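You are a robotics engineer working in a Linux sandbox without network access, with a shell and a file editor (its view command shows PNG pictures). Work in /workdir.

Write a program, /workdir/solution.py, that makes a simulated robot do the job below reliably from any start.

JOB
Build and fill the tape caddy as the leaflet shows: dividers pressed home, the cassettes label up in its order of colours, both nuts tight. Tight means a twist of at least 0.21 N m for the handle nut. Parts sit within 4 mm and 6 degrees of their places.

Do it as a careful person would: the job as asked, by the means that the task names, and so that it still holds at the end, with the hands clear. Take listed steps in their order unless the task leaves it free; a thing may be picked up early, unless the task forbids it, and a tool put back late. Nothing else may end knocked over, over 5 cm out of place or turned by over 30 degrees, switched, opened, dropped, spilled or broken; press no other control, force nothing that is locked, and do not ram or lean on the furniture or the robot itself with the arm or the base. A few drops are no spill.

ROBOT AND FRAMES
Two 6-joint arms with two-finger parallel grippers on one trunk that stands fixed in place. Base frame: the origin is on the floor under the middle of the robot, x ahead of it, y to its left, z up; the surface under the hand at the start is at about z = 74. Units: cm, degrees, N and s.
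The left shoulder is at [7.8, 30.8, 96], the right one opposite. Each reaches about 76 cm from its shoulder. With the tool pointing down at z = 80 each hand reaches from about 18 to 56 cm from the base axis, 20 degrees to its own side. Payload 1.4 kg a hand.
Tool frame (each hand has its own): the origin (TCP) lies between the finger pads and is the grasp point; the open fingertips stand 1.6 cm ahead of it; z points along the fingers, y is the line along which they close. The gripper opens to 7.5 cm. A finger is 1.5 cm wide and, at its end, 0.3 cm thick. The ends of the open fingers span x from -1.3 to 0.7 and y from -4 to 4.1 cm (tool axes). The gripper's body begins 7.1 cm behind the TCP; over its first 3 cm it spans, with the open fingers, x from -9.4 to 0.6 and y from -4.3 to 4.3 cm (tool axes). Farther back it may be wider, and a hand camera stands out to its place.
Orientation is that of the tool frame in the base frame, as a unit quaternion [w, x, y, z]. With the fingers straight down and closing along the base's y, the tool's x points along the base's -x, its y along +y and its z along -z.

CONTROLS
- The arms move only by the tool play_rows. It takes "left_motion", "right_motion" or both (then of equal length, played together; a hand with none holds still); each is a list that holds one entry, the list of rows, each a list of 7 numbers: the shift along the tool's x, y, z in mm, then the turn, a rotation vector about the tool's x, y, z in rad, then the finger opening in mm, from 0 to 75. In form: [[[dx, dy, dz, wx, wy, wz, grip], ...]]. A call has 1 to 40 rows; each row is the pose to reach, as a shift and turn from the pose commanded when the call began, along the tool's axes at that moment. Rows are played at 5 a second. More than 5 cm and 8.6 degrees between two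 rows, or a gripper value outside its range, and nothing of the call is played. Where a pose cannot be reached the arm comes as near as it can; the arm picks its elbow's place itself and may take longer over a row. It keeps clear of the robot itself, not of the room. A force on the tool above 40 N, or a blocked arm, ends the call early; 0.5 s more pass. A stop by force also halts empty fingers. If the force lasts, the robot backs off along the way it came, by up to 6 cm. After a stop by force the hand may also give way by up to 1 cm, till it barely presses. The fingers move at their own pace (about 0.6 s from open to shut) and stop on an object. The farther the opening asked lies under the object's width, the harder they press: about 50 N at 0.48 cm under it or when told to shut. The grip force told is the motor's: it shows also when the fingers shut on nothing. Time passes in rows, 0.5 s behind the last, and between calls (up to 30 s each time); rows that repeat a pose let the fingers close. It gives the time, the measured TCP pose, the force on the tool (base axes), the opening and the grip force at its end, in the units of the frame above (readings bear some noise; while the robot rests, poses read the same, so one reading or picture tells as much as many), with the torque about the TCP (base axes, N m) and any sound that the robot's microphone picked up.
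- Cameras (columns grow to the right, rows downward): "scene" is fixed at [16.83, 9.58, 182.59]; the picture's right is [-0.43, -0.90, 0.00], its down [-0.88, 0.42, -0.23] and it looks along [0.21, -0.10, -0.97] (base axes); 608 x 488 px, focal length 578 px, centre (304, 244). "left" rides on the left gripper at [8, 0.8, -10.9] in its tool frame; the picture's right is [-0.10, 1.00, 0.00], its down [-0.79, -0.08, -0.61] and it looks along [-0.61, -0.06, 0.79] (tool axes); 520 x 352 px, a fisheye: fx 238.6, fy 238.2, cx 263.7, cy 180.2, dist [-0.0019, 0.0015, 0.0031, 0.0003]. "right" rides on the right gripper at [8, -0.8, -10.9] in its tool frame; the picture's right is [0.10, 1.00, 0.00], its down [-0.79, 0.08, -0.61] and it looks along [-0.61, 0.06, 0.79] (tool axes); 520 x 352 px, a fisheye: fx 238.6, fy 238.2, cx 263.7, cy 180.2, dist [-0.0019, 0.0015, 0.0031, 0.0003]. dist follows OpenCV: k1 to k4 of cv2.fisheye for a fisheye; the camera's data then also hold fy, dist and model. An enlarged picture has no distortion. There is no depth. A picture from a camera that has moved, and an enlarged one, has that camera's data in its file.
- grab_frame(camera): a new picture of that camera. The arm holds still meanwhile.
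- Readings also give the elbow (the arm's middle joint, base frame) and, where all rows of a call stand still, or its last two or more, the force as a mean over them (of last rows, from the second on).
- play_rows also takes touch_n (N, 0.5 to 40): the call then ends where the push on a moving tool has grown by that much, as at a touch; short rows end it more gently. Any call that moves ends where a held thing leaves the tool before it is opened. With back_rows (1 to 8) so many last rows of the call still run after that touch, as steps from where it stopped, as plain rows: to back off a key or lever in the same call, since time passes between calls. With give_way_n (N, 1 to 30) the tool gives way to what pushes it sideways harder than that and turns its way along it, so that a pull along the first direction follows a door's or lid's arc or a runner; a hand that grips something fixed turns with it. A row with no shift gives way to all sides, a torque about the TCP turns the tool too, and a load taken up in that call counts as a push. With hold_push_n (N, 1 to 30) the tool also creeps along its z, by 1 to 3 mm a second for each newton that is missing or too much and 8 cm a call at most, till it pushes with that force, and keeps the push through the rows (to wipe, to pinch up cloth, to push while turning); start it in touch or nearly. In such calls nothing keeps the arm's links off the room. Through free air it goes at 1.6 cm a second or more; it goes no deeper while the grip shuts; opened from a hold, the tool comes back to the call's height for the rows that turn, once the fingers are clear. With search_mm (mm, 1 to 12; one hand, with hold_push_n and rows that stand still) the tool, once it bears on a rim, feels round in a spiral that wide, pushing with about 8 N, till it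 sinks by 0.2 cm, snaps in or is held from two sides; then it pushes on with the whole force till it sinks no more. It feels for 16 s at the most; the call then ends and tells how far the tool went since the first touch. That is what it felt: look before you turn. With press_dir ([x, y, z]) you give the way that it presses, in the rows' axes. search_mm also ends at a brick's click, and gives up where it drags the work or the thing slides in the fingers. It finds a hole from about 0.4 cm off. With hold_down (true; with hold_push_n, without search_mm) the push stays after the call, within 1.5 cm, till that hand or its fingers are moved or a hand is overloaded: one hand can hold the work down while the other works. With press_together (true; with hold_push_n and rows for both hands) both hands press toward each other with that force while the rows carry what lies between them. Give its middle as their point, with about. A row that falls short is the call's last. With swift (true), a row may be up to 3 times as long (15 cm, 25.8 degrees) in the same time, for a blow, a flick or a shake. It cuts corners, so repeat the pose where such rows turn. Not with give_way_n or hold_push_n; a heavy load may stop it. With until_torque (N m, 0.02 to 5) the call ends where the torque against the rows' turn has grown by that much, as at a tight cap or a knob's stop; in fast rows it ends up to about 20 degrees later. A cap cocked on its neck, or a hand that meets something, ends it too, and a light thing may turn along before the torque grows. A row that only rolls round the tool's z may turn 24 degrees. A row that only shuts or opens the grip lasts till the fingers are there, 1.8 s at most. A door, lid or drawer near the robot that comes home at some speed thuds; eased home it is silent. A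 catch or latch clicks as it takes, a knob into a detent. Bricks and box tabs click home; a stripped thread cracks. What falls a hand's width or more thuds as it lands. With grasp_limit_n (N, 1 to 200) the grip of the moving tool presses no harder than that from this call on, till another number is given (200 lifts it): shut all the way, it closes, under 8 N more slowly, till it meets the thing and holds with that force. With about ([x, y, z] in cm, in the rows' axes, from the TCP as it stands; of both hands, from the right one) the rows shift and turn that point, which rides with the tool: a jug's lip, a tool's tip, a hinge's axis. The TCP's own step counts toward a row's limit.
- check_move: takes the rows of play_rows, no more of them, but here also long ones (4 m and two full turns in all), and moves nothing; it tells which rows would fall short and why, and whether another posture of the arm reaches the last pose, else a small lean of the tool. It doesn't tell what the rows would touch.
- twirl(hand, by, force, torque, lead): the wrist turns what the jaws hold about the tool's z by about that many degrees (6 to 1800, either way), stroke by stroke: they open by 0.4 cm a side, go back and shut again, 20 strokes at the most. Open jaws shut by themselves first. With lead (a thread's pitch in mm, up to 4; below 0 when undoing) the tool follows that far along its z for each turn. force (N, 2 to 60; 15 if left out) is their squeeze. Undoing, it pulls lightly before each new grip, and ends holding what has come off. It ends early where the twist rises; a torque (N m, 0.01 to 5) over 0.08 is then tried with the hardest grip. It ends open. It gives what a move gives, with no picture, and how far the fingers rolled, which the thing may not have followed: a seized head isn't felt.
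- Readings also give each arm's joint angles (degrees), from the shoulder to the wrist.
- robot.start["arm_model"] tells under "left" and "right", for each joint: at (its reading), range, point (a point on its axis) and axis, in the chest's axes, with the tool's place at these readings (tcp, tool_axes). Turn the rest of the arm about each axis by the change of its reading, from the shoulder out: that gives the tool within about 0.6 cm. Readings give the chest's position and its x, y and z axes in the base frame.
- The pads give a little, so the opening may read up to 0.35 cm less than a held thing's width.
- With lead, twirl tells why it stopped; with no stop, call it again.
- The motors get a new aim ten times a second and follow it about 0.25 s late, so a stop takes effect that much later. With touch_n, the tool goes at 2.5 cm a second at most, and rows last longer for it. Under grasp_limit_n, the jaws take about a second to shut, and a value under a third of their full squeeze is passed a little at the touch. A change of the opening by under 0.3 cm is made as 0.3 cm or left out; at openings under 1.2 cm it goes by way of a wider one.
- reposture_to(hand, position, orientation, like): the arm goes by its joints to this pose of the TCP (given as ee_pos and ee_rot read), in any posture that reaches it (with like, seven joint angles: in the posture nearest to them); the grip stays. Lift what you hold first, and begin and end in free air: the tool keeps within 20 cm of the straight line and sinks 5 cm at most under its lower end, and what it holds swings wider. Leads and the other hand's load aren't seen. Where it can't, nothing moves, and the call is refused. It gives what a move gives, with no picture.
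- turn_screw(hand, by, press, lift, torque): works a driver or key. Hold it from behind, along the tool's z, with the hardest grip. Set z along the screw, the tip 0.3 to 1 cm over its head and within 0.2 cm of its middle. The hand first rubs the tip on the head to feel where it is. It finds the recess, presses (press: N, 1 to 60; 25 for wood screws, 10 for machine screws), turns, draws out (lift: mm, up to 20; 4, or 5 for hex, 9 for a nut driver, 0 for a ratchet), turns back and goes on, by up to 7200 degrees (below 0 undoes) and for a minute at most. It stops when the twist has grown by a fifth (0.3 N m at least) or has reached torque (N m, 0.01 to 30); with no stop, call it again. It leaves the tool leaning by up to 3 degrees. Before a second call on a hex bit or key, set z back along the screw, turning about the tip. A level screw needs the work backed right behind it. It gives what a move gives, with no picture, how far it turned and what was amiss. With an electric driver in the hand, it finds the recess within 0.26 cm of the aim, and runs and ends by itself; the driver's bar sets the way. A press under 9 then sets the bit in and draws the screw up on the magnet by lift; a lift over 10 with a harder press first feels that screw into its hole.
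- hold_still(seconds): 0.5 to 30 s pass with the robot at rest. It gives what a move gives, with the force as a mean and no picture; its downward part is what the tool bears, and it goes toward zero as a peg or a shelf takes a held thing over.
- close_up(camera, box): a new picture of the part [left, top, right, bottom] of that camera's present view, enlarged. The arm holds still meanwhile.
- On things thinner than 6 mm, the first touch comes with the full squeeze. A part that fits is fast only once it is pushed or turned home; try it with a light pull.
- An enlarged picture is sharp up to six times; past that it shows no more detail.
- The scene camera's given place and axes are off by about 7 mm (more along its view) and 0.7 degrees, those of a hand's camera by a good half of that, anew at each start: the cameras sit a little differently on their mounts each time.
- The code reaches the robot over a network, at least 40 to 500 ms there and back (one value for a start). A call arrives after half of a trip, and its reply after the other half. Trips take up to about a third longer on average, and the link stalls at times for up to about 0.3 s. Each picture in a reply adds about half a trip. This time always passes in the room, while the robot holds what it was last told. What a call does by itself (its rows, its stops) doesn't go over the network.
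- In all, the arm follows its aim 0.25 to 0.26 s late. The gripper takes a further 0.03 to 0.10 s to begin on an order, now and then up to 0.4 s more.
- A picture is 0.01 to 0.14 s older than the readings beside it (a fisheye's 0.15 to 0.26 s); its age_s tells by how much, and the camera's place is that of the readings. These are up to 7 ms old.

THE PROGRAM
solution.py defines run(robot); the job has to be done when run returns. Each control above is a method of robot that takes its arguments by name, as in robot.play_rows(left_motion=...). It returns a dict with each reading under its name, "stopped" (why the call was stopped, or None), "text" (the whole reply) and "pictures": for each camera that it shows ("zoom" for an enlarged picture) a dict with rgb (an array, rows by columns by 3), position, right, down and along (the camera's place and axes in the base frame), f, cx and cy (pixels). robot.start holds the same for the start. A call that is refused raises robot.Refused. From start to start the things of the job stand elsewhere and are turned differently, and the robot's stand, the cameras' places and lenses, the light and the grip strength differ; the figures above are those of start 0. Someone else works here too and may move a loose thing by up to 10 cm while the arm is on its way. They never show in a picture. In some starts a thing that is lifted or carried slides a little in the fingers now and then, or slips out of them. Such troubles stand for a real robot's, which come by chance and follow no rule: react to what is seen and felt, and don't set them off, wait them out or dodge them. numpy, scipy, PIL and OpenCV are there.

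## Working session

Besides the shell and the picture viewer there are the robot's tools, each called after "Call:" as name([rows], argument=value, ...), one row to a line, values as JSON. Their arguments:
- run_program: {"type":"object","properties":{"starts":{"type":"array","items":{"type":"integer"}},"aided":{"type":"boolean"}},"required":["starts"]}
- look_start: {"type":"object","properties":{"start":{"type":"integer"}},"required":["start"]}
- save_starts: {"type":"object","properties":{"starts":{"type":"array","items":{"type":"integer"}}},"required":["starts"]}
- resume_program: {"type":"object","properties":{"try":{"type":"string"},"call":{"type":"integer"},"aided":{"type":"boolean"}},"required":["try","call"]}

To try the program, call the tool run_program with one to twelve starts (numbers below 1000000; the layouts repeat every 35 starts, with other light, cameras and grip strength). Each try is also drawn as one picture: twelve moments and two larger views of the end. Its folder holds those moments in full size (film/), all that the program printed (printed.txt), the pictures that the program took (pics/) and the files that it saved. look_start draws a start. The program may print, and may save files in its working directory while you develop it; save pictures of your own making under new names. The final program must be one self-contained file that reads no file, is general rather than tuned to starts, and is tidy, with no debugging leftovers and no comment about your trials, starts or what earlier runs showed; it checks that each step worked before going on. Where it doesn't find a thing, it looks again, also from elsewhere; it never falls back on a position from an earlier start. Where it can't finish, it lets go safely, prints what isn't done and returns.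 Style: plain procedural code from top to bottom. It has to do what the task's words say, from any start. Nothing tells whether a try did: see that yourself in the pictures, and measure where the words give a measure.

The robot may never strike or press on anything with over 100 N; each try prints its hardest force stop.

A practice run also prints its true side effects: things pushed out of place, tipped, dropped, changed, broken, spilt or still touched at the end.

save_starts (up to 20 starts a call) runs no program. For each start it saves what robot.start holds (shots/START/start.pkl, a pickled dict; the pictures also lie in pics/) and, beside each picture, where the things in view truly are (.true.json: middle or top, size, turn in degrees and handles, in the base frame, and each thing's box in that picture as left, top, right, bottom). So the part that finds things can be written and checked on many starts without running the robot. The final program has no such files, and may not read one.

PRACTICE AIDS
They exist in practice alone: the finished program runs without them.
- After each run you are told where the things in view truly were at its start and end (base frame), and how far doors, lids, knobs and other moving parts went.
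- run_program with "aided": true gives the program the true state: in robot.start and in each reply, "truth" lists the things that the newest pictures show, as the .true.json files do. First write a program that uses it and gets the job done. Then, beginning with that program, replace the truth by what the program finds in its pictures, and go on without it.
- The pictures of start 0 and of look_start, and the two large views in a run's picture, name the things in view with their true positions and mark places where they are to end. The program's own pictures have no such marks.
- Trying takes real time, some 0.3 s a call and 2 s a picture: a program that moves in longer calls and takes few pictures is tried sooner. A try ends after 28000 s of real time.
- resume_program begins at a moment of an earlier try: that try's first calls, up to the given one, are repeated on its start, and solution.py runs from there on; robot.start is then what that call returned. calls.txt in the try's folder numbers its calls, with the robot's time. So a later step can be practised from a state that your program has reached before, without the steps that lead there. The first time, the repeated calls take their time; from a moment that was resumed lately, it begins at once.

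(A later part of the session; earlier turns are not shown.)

```bash
cd /workdir; cat src/devrun.py src/devjob.py src/devtruth.py build.py sub.py dev.py lg.sh rng.sh; ls; ls runs | tail -20
```

```text
import sys,pickle,time,os,traceback
np.set_printoptions(precision=2,suppress=True,linewidth=200)
DEV=dict(n=0,calls=0,t0=time.time(),clock=0,file=None,rec=[])
def log(*w):
    print('[%d %.0fs %.0f]'%(DEV['calls'],DEV['clock'],time.process_time()),*[('%.3g'%x if isinstance(x,float) else x) for x in w],file=DEV['file'],flush=True)
def bgr(pic,scale=1): return cv2.resize(np.ascontiguousarray(pic['rgb'][...,::-1]),None,fx=scale,fy=scale,interpolation=cv2.INTER_CUBIC if scale>=1 else cv2.INTER_AREA)
def dots(im,uv,scale=1,col=(0,0,255),r=14):
    for u in uv: cv2.circle(im,(int(((u[0]+.5)*scale-.5)*16),int(((u[1]+.5)*scale-.5)*16)),r,col,-1,cv2.LINE_AA,4)
    return im
def draw(pic,names=None,scale=1,im=None,col=(0,0,255),step=9.0):
    if im is None: im=bgr(pic,scale)
    for n in names or THING:
        T=relative(pic['camera']+' camera',n)[0]
        m=edge_samples(pic,T,THING[n]['shape'],surroundings(pic,[n]),step)
        dots(im,project(pic,apply(T,m['X'])),scale,col)
    return im
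def keep(pic,names,tag=''):
    im=draw(pic,names) if names else bgr(pic); cv2.putText(im,'%d %s %s'%(DEV['calls'],pic['camera'],tag),(4,16),0,0.55,(255,0,255),2)
    cv2.imwrite('o%04d.jpg'%DEV['calls'],im,[1,80])
STATE=lambda:(VALUE,BLOCK,PARENT,THING,FILTER,ARM,ROOM,LAST_SEEN)
def dump(pic,names):
    if DEV.get('dump') and len(names)>1: pickle.dump((STATE(),pic,names),open('look%04d.pkl'%DEV['calls'],'wb'))
def checkpoint(tag=''):
    pickle.dump(DEV['rec'],open('rec.pkl','wb'))
    pickle.dump(STATE(),open('state%04d.pkl'%DEV['calls'],'wb')); log('checkpoint',tag)
def restore(path):
    for d,s in zip(STATE(),pickle.load(open(path,'rb'))): d.clear(); d.update(s)
    DEV['calls']=int(path[-8:-4])
class Spy:
    def __init__(s,robot): s.r=robot; s.start=robot.start; s.Refused=robot.Refused
    def __getattr__(s,name):
        f=getattr(s.r,name)
        def call(**kw):
            r=f(**kw); DEV['calls']+=1; DEV['clock']=r.get('clock',DEV['clock'])
            if 'truth' in r: DEV['truth']=r['truth']
            odd={k:v for k,v in r.items() if not k.startswith(('left_','right_','chest')) and 'joints allow' not in k and 'cx and cy' not in k and not k.startswith('stopped in') and k not in('clock','pictures','text','truth','taken','stops so far') and v is not None}
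            if name=='play_rows':
                h='left' if 'left_motion' in kw else 'right'; row=np.array(kw[h+'_motion'][0][-1]); C=moved(ARM[h]['command'],np.r_[row[:3]/10,row[3:6]])
                DEV['rec'].append((DEV['calls'],h,sys._getframe(2).f_code.co_name,sys._getframe(3).f_code.co_name,C,read_pose(r,h),r.get(h+'_mean force',r[h+'_force']),r[h+'_wrist_torque'],r[h+'_finger_gap']))
            if odd: log(name,'ODD',odd)
            return r
        return call
def dev_begin(robot):
    DEV['file']=open('log.txt','w'); LINK['robot']=Spy(robot)
def rest_of_job():
    for names,seats in steps_for(ROOM['order']):
        done=[n for n in names if PARENT.get(n)=='base' and n in THING]
        for n in done:
            if n in NUTS and VALUE[n][2,3]>15.2: log('TIGHT',tighten(n))
        seats=[x for x in seats if not any(abs(VALUE[n][0,3]-x)<1 for n in done)]
        left=do_step([n for n in names if n not in done],seats)
        if left: log('LEFT',left); print('LEFT',left)
        if any(ARM[h]['held'] for h in HANDS): break
    for h in HANDS: park(h)
    checkpoint('end')
def run(robot):
    dev_begin(robot)
    try:
        if RESUME: restore(RESUME); take_in(robot.start) if 'left_ee_pos' in robot.start else 0
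        else:
            start_filter(robot.start); ROOM['order']=survey()
            log('ORDER',ROOM['order'],'missing',[n for n in LOOSE if n not in THING]); checkpoint()
        if ROOM['order']: rest_of_job()
    except Exception: log('CRASH',traceback.format_exc()); print('CRASH'); checkpoint('crash')
RESUME=None
def add_truth(things,cm=0.1,deg=0.7):
    n={}
    for t in things:
        kind=t['name'].split()[-1]; col=t['name'].split()[0] if kind=='cassette' else None
        n[kind]=n.get(kind,0)+1
        name=col or (kind+' %d'%n[kind] if kind in('divider','upright') else kind)
        T=shift(t['centre'])@spin(t['yaw']*DEG)
        if kind=='base': T[2,3]=TABLE
        if t['tilt']==90: T=T@pose(rot([0,np.pi/2,0]),0*UP)
        if kind=='cassette': T[2,3]=78.05
        add_thing(name,kind,T,level_cov(T,cm,deg,0.5 if kind=='cassette' else 0.03),col)
def goal_poses(kind,x):
    z=dict(divider=PLATE+1.9,upright=PLATE+5.25,cassette=PLATE+3.45,handle=PLATE+11.3,nut=ROD_TOP+0.55,bottle=0.8+3.7)[kind]
    yaws=np.arange(24)*15*DEG if kind in ROUND else (0,np.pi)
    G=[where('base')@shift([x,0,z])@spin(a) for a in yaws]
    if kind=='handle': G+=[g@pose(rot([np.pi,0,0]),0*UP) for g in G]
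    return G
import sys
mods='kin state cam shapes parts track look find move plan goal survey act fit screw job'.split()+sys.argv[1:]
open('/workdir/solution.py','w').write(''.join(open(f'/workdir/src/{m}.py').read() for m in mods))
def sub(f,a,b,n=1):
    f='/workdir/src/'+f; s=open(f).read(); assert s.count(a)==n,(f,a,s.count(a)); open(f,'w').write(s.replace(a,b))
def between(f,a,b,new):
    f='/workdir/src/'+f; s=open(f).read(); i=s.index(a); j=s.index(b,i) if b else len(s); open(f,'w').write(s[:i]+new+s[j:])
import sys,pickle,json,os,time
MODS='kin state cam shapes parts track look find move plan goal survey act fit screw job'.split()+os.environ.get('MORE','').split()
for _m in MODS:
    exec(compile(open(f'/workdir/src/{_m}.py').read(),f'/workdir/src/{_m}.py','exec'))
np.set_printoptions(precision=3,suppress=True,linewidth=200)
def shot(s): return pickle.load(open(f'/workdir/shots/{s}/start.pkl','rb'))
def bgr(pic,scale=1): return cv2.resize(np.ascontiguousarray(pic['rgb'][...,::-1]),None,fx=scale,fy=scale,interpolation=cv2.INTER_CUBIC if scale>=1 else cv2.INTER_AREA)
def dots(im,uv,scale=1,col=(0,0,255),r=14):
    for u in uv: cv2.circle(im,(int(((u[0]+.5)*scale-.5)*16),int(((u[1]+.5)*scale-.5)*16)),r,col,-1,cv2.LINE_AA,4)
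    return im
def draw(pic,names=None,scale=1,im=None,col=(0,0,255),step=7.0):
    if im is None: im=bgr(pic,scale)
    for n in names or THING:
        T=relative(pic['camera']+' camera',n)[0]
        m=edge_samples(pic,T,THING[n]['shape'],surroundings(pic,[n]),step)
        dots(im,project(pic,apply(T,m['X'])),scale,col)
    return im
def sheet(ims,out,cols=4):
    h=max(i.shape[0] for i in ims); w=max(i.shape[1] for i in ims)
    ims=[np.pad(i,((0,h-i.shape[0]),(0,w-i.shape[1]),(0,0))) for i in ims]
    while len(ims)%cols: ims.append(ims[0]*0)
    cv2.imwrite(out,np.vstack([np.hstack(ims[i:i+cols]) for i in range(0,len(ims),cols)]))
def truth_of(s):
    out=[]
    for c in ('scene','right','left'):
        for t in json.load(open(f'/workdir/shots/{s}/pics/000_{c}.true.json'))['things']:
            if not any(t['centre']==o['centre'] for o in out): out.append(t)
    return out
exec(open('/workdir/src/devtruth.py').read())
def load_state(path='/workdir/v/state0.pkl'):
    for d,s in zip((VALUE,BLOCK,PARENT,THING,FILTER,ARM),pickle.load(open(path,'rb'))): d.clear(); d.update(s)
def sync(l):
    for h in HANDS: note_joints(h,inverse(h,read_pose(l['r'],h))[0]); ARM[h]['gap']=l['r'][h+'_finger_gap']
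    return adopt(l['pic'],l['cam'])
def all_points(pic,T,shape,step=12.0):
    P=[]
    for Ts,s in spread_out(shape,T):
        if s['edges']:
            for p,t in outline(s,inv(Ts)[:3,3],step*np.linalg.norm(Ts[:3,3])/pic['f']): P.append(apply(Ts,p))
    return np.vstack(P)
def fit_geometry(views,g,names,rounds=(10,8,6,5,4,3,3),sd=0.3):
    from scipy.spatial import cKDTree
    for reach in rounds:
        H=np.eye(len(names))/sd**2; b=np.zeros(len(names)); store=[]; allm=[]
        for v in views:
            pic,T=v['pic'],v['T']; make=lambda g:part_shape(v['kind'],v['colour'],g)
            m=edge_samples(pic,T,make(g),v['others'],12.0)
            if len(m['X'])<6: store.append(None); continue
            found,trust,J=edge_offsets(pic,T,m,reach)
            P=apply(T,m['X']); K=[]
            for n in names:
                Q=all_points(pic,T,make({**g,n:g[n]+1e-3})); d,i=cKDTree(Q).query(P)
                k=np.sum((project(pic,Q[i])-project(pic,P))*m['across'],1)/1e-3; k[d>0.02]=0; K.append(k)
            K=np.array(K).T
            w=trust/(1+(found/(0.4*reach))**2)**2/3
            pr=np.linalg.inv(v['cov'])
            A=J.T@(J*w[:,None])+pr; Bm=J.T@(K*w[:,None]); a=J.T@(w*found)-pr@offset(v['T0'],T)
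            H+=K.T@(K*w[:,None])-Bm.T@np.linalg.solve(A,Bm); b+=K.T@(w*found)-Bm.T@np.linalg.solve(A,a)
            store.append((A,Bm,a)); allm.append(found[trust>0.3])
        d=np.linalg.solve(H,b)
        for n,x in zip(names,d): g[n]+=x
        for v,s in zip(views,store):
            if s is not None: v['T']=moved(v['T'],np.linalg.solve(s[0],s[2]-s[1]@d))
    print('mad %.2f'%np.median(np.abs(np.concatenate(allm))),' '.join('%s=%.3f(%.3f)'%(n,g[n],s) for n,s in zip(names,np.sqrt(np.diag(np.linalg.inv(H))))))
    return g
def view_of(pic,n):
    T,H,cov=relative(pic['camera']+' camera',n)
    return dict(pic=pic,T=T,T0=T,cov=cov+variances(0.01,0.03),others=surroundings(pic,[n]),kind=THING[n]['kind'],colour=THING[n]['colour'],name=n)
def survey(s,run='012'):
    d=pickle.load(open(f'/workdir/runs/{run}_start{s}/survey.pkl','rb')); THING.clear(); start_filter(d['start']); return d['pics']
def enter(l):
    for h in HANDS: note_joints(h,l['joints'][h])
    return l['pic']

def log(*w): print(*[('%.3g'%x if isinstance(x,float) else x) for x in w])
def fake_zoom(pics):
    def snap(camera,points=None,border=8):
        if points is None: return pics[0]
        P=apply(inv(where(camera+' camera')),points)
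        inside=[p for p in pics[1:] if in_view(p,project(p,P),1).all()]
        return dict(inside[0] if inside else pics[0])
    return snap
STATE=lambda:(VALUE,BLOCK,PARENT,THING,FILTER,ARM,ROOM,LAST_SEEN)
def restore(path):
    for d,s in zip(STATE(),pickle.load(open(path,'rb'))): d.clear(); d.update(s)
def load_pic(path):
    j=json.load(open(path[:-4]+'.json')); j['rgb']=cv2.imread(path)[...,::-1].copy(); return j
#!/bin/bash
# lg.sh run [pattern-to-drop]
grep -Ev "${2:-track|settled|sighted|checkpoint|put |sink|holes|gripped}" /workdir/runs/$1/log.txt | cut -c1-${3:-200}
#!/bin/bash
# rng.sh run from to [drop] [width]
awk -F'[][ ]' -v a=$2 -v b=$3 '$2>=a && $2<=b' /workdir/runs/$1/log.txt | grep -Ev "${4:-checkpoint}" | cut -c1-${5:-190}
build.py
dev.py
gridov.py
lg.sh
mont.py
old
pics
plot.py
rng.sh
runs
shots
show_truth.py
solution.py
src
start0
sub.py
t1.py
t10.py
t11.py
t12.py
t13.py
t14.py
t15.py
t16.py
t17.py
t18.py
t19.py
t2.py
t20.py
t21.py
t22.py
t23.py
t24.py
t3.py
t30.py
t31.py
t32.py
t4.py
t40.py
t41.py
t42.py
t43.py
t5.py
t50.py
t51.py
t52.py
t53.py
t6.py
t60.py
t61.py
t62.py
t63.py
t7.py
t8.py
t9.py
topview.py
v
017_start0
018_start0
019_start0
020_start0
021_start0
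022_start0
023_start0
024_start1
024_start10
024_start12
024_start13
024_start14
024_start3
024_start4
024_start5
024_start6
024_start7
024_start8
024_start9
025_start0
```

View /workdir/start0/pics/000_scene.png

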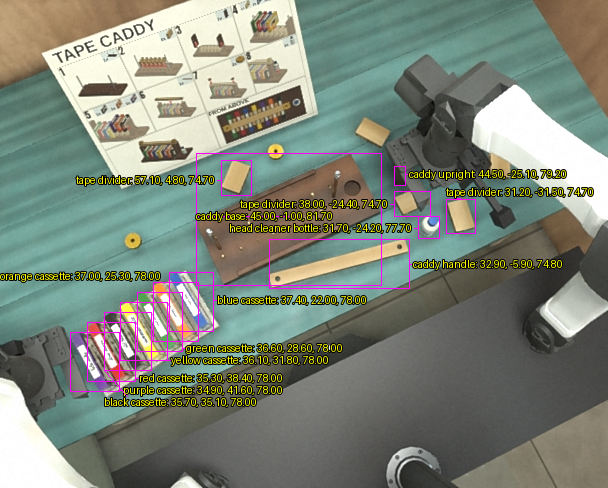

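```bash
cd /workdir; ls runs/024_start4 | head -30; ls runs/024_start4 | wc -l; ./lg.sh 024_start4 | head -90 | cut -c1-170
```

```text
calls.txt
film
film.png
log.txt
o0018.jpg
o0020.jpg
o0022.jpg
o0024.jpg
o0026.jpg
o0029.jpg
o0031.jpg
o0033.jpg
o0035.jpg
o0037.jpg
o0039.jpg
o0042.jpg
o0044.jpg
o0045.jpg
o0046.jpg
o0047.jpg
o0051.jpg
o0052.jpg
o0054.jpg
o0056.jpg
o0061.jpg
o0066.jpg
o0069.jpg
o0079.jpg
o0080.jpg
o0083.jpg
509
[3 5s 1] guesses leaflet [(844.9, 0.8, [80.9, -5.5, 87.2]), (808.8, 0.76, [84.0, -3.2, 87.2]), (744.5, 0.66, [87.0, -5.4, 87.2]), (664.3, 0.58, [91.1, -3.9, 87.2])]
[4 5s 1] guesses leaflet [(800.3, 0.74, [84.0, -7.3, 87.2])]
[4 5s 1] marks leaflet [0.7]
[4 5s 1] guesses base [(405.9, 0.95, [55.1, -1.3, 74.0]), (346.8, 0.81, [53.2, 1.8, 74.0]), (341.7, 0.8, [56.4, -4.3, 74.0])]
[5 5s 1] guesses base [(404.1, 0.94, [55.0, -2.4, 74.0])]
[5 5s 1] marks base [0.41 0.89]
[5 5s 2] guesses rack [(224.8, 0.43, [39.2, 32.3, 75.2])]
[6 5s 2] guesses rack [(271.6, 0.52, [39.5, 31.4, 75.2])]
[6 5s 2] marks rack [0.83]
[6 5s 2] guesses handle [(67.1, 0.92, [37.2, -1.4, 74.8]), (45.5, 0.91, [37.1, -1.5, 75.3]), (38.7, 0.54, [37.3, 5.5, 74.8]), (38.0, 0.77, [37.1, 0.9, 75.3])]
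[7 5s 3] guesses handle [(71.1, 0.98, [37.3, -1.3, 74.8]), (46.9, 0.94, [36.9, -1.3, 75.3])]
[7 5s 3] marks handle [0.98 0.31]
[7 5s 3] guesses bottle [(10.7, 0.69, [67.2, -29.5, 77.7])]
[8 5s 3] guesses bottle [(11.4, 0.72, [67.3, -29.5, 77.7])]
[8 5s 3] marks bottle [0.91]
[8 5s 3] guesses upright [(27.5, 0.89, [57.0, -50.3, 79.2]), (16.6, 0.73, [57.0, -41.5, 79.2]), (11.8, 0.59, [55.7, -41.0, 79.2]), (10.2, 0.39, [59.2, -41.9, 76.8])]
[9 5s 3] guesses upright [(28.0, 0.91, [57.0, -50.0, 79.2]), (15.6, 0.54, [60.3, -42.2, 76.8])]
[9 5s 3] marks upright 1 [1.   0.51]
[9 5s 4] guesses upright [(16.5, 0.73, [56.9, -41.4, 79.2]), (10.3, 0.39, [59.1, -41.9, 76.8]), (9.4, 0.36, [56.1, -41.3, 76.8])]
[10 5s 4] guesses upright [(18.5, 0.8, [57.0, -41.5, 79.2]), (10.2, 0.4, [59.4, -42.0, 76.8])]
[10 5s 4] marks upright 2 [0.98 0.18]
[10 5s 4] guesses divider [(22.8, 0.96, [47.6, -40.3, 74.7]), (22.2, 0.91, [55.2, -24.2, 74.7]), (22.0, 0.94, [35.6, -38.9, 74.7]), (21.9, 0.92, [49.5, -33.0, 74.7])]
[11 5s 4] guesses divider [(23.5, 0.99, [47.5, -40.5, 74.7]), (11.5, 0.91, [47.3, -40.3, 75.9]), (9.5, 0.88, [48.0, -40.2, 77.0])]
[11 5s 4] marks divider 1 [0.97 0.16]
[11 5s 5] guesses divider [(22.2, 0.91, [55.2, -24.2, 74.7]), (22.0, 0.94, [35.6, -39.0, 74.7]), (21.9, 0.92, [49.5, -33.0, 74.7]), (18.5, 0.78, [40.5, -30.6, 74.7])]
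[12 5s 5] guesses divider [(24.2, 1.0, [55.3, -24.2, 74.7]), (12.9, 0.9, [54.8, -24.4, 75.9]), (10.3, 0.89, [54.2, -23.4, 77.0])]
[12 5s 5] marks divider 2 [0.94 0.25]
[12 5s 5] guesses divider [(22.0, 0.94, [35.6, -39.0, 74.7]), (21.9, 0.92, [49.5, -33.0, 74.7]), (18.6, 0.78, [40.4, -30.6, 74.7]), (13.6, 0.59, [31.8, -5.8, 74.7])]
[13 5s 5] guesses divider [(23.1, 0.99, [35.6, -39.1, 74.7]), (10.3, 0.94, [35.5, -38.9, 75.9]), (8.0, 0.89, [37.2, -39.6, 77.0])]
[13 5s 5] marks divider 3 [0.96 0.13]
[13 5s 6] guesses divider [(21.9, 0.92, [49.5, -33.0, 74.7]), (18.6, 0.78, [40.4, -30.6, 74.7]), (13.6, 0.59, [31.8, -5.8, 74.7]), (13.6, 0.59, [31.8, -5.8, 74.7])]
[14 5s 6] guesses divider [(23.7, 0.99, [49.6, -32.9, 74.7]), (11.7, 0.91, [49.3, -32.8, 75.9]), (9.4, 0.88, [49.7, -33.4, 77.0])]
[14 5s 6] marks divider 4 [0.99 0.04]
[14 5s 6] guesses divider [(18.5, 0.78, [40.4, -30.6, 74.7]), (13.6, 0.59, [31.8, -5.8, 74.7]), (13.6, 0.59, [31.8, -5.8, 74.7]), (13.3, 0.57, [31.8, -5.8, 74.7])]
[15 5s 6] guesses divider [(20.6, 0.87, [40.6, -30.6, 74.7]), (10.1, 0.89, [41.2, -30.0, 75.9]), (7.6, 0.86, [41.4, -30.8, 77.0])]
[15 5s 6] marks divider 5 [0.97 0.21]
[15 5s 7] guesses divider [(13.6, 0.59, [31.8, -5.8, 74.7]), (13.6, 0.59, [31.8, -5.8, 74.7]), (13.6, 0.59, [31.8, -5.8, 74.7]), (7.1, 0.71, [31.1, -5.6, 75.9])]
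[16 5s 7] guesses divider [(18.0, 0.77, [31.6, -5.5, 74.7]), (8.1, 0.71, [31.7, -5.9, 75.9]), (7.0, 0.81, [31.2, -5.4, 77.0])]
[16 5s 7] marks divider 6 [1.   0.13]
[16 5s 7] guesses nut [(4.9, 0.65, [70.0, 24.1, 75.0]), (4.9, 0.65, [70.0, 24.1, 75.0]), (4.9, 0.65, [70.2, 24.3, 75.0]), (4.8, 0.65, [64.3, 26.2, 75.0])]
[17 5s 7] guesses nut [(5.9, 0.78, [70.2, 24.3, 75.0])]
[17 5s 7] marks nut 1 [0.94]
[17 5s 7] guesses nut [(4.8, 0.65, [64.3, 26.2, 75.0]), (4.8, 0.65, [64.3, 26.2, 75.0]), (4.8, 0.65, [64.3, 26.2, 75.0])]
[18 5s 7] guesses nut [(5.9, 0.78, [64.3, 26.4, 75.0])]
[18 5s 7] marks nut 2 [0.95]
[20 18s 8] calibrate left 0.872 304 2.92 [-0.29  1.37  0.11  3.79  0.8  -1.61]
[22 22s 8] calibrate left 0.84 319 8.77 [-0.46  0.21 -0.74  0.49  1.07  0.3 ]
[24 28s 8] calibrate left 0.847 326 6.61 [ 0.23 -0.07  0.31  0.84 -0.36  0.13]
[26 31s 8] calibrate left 0.827 300 1.9 [ 0.04  0.12  0.11  0.07 -0.06  0.17]
[29 38s 8] calibrate left 0.905 306 4.94 [ 0.06  0.18  0.15 -0.26 -0.1   0.18]
[29 38s 8] mount left 0.983 [-0.04 -0.31 13.26] [-0.06 -0.39 13.34]
[31 42s 9] calibrate right 0.342 237 35.9 [ 0.33 -1.09 -8.64 -5.3   1.38  0.07]
[33 47s 9] calibrate right 0.808 307 2.04 [-0.77  0.75  0.14  0.33  2.45 -0.26]
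[35 49s 9] calibrate right 0.803 289 3.1 [ 0.01 -0.23  0.01 -0.28 -0.16 -0.16]
[35 49s 9] mount right 0.917 [-0.34 -0.06 13.87] [ 0.02 -0.25 13.56]
[37 53s 10] calibrate right 0.911 236 4.99 [ 0.41  0.12  0.15 -0.26 -0.43 -0.43]
[39 59s 10] calibrate right 0.81 273 2.37 [-0.26 -0.41 -0.24 -0.44  0.01  0.46]
[42 68s 10] calibrate right 0.871 170 1.61 [ 0.14  0.13  0.05  0.16 -0.05 -0.11]
[44 73s 10] calibrate right 0.807 270 1.45 [-0.1  -0.09 -0.04 -0.14  0.08  0.02]
[44 73s 10] mount right 0.983 [-0.37 -0.05 13.87] [-0.31 -0.05 13.88]
[45 73s 10] colours leaflet ['green', 'red', 'blue', 'yellow', 'purple', 'orange', 'black'] [0.37 0.4  0.48 1.04 0.3  1.09 0.26] [4.18 3.79 2.76 2.24 3.21 2.73 2.38]
[46 73s 10] colours rack ['purple', 'red', 'black', 'yellow', 'green', 'orange', 'blue'] [0.42 0.35 0.27 0.95 0.14 0.73 0.19] [3.5  3.99 2.25 2.44 4.34 3.49 3.16]
[46 73s 10] ORDER ['green', 'red', 'blue', 'yellow', 'purple', 'orange', 'black'] missing []
[52 85s 13] PLAN divider 6 4.76 [('right', 3.8, [43.5, -6.0, 77.0]), ('left', 1.4, [48.7, 8.5, 77.9])]
[80 124s 14] PLAN divider 6 1.95 [('left', 1.4, [48.7, 8.6, 77.9])]
[115 172s 16] push 8 0.0468 [-1.6 -0.7 11.3] None
[116 173s 16] play_rows ODD {'heard': 'snap'}
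[116 173s 16] push 12 0.0614 [-1.6  0.3 15.5] snap
[123 181s 16] FITTED divider 6 True 1 [ 0.06 -0.34  0.29  0.28  0.06 -0.39]
[123 181s 16] DONE divider 6
[126 186s 18] PLAN divider 2 4.77 [('right', 3.8, [46.5, -19.5, 77.0]), ('left', 1.4, [52.2, 2.9, 77.9])]
[141 208s 18] SETBACK pick
[142 208s 19] LOST divider 2
[143 208s 19] guesses divider [(21.9, 0.9, [49.1, -21.4, 74.7]), (21.9, 0.9, [49.1, -21.4, 74.7]), (21.9, 0.9, [49.1, -21.4, 74.7]), (11.7, 0.88, [48.7, -21.5, 75.9])]
[144 208s 19] guesses divider [(24.0, 0.99, [49.3, -21.3, 74.7]), (12.2, 0.91, [48.9, -21.5, 75.9]), (9.4, 0.87, [49.5, -20.9, 77.0])]
[144 208s 19] marks divider 2 [0.99 0.28]
[146 214s 20] PLAN divider 2 4.91 [('right', 3.8, [46.5, -19.5, 77.0]), ('left', 1.4, [52.2, 2.9, 77.9])]
[173 251s 22] PLAN divider 2 2.09 [('left', 1.4, [52.2, 2.9, 77.9])]
[205 294s 23] play_rows ODD {'heard': 'snap'}
[205 294s 23] push 8 0.0281 [-2.2 -1.7 14.7] snap
[210 300s 23] FITTED divider 2 True 1 [-0.09  0.29 -0.96  0.01 -0.03 -0.22]
[210 300s 23] DONE divider 2
[214 304s 25] PLAN divider 4 4.36 [('right', 6.0, [43.5, -6.0, 75.9]), ('right', 1.4, [55.7, -2.8, 77.9])]
[240 345s 27] PLAN divider 4 1.69 [('right', 1.4, [55.7, -2.8, 77.9])]
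[275 389s 29] play_rows ODD {'heard': 'snap'}
[275 389s 29] push 8 0.164 [ 0.1 -0.2 16.8] snap
[287 401s 29] FITTED divider 4 True 1 [ 0.09  0.08  0.01 -0.65  0.07 -0.11]
[287 401s 29] DONE divider 4
[288 401s 31] PLAN divider 1 5.14 [('right', 6.0, [46.5, -19.5, 75.9]), ('right', 1.4, [57.5, -5.7, 77.9])]
[312 443s 33] PLAN divider 1 2.49 [('right', 1.4, [57.4, -5.7, 77.9])]
```

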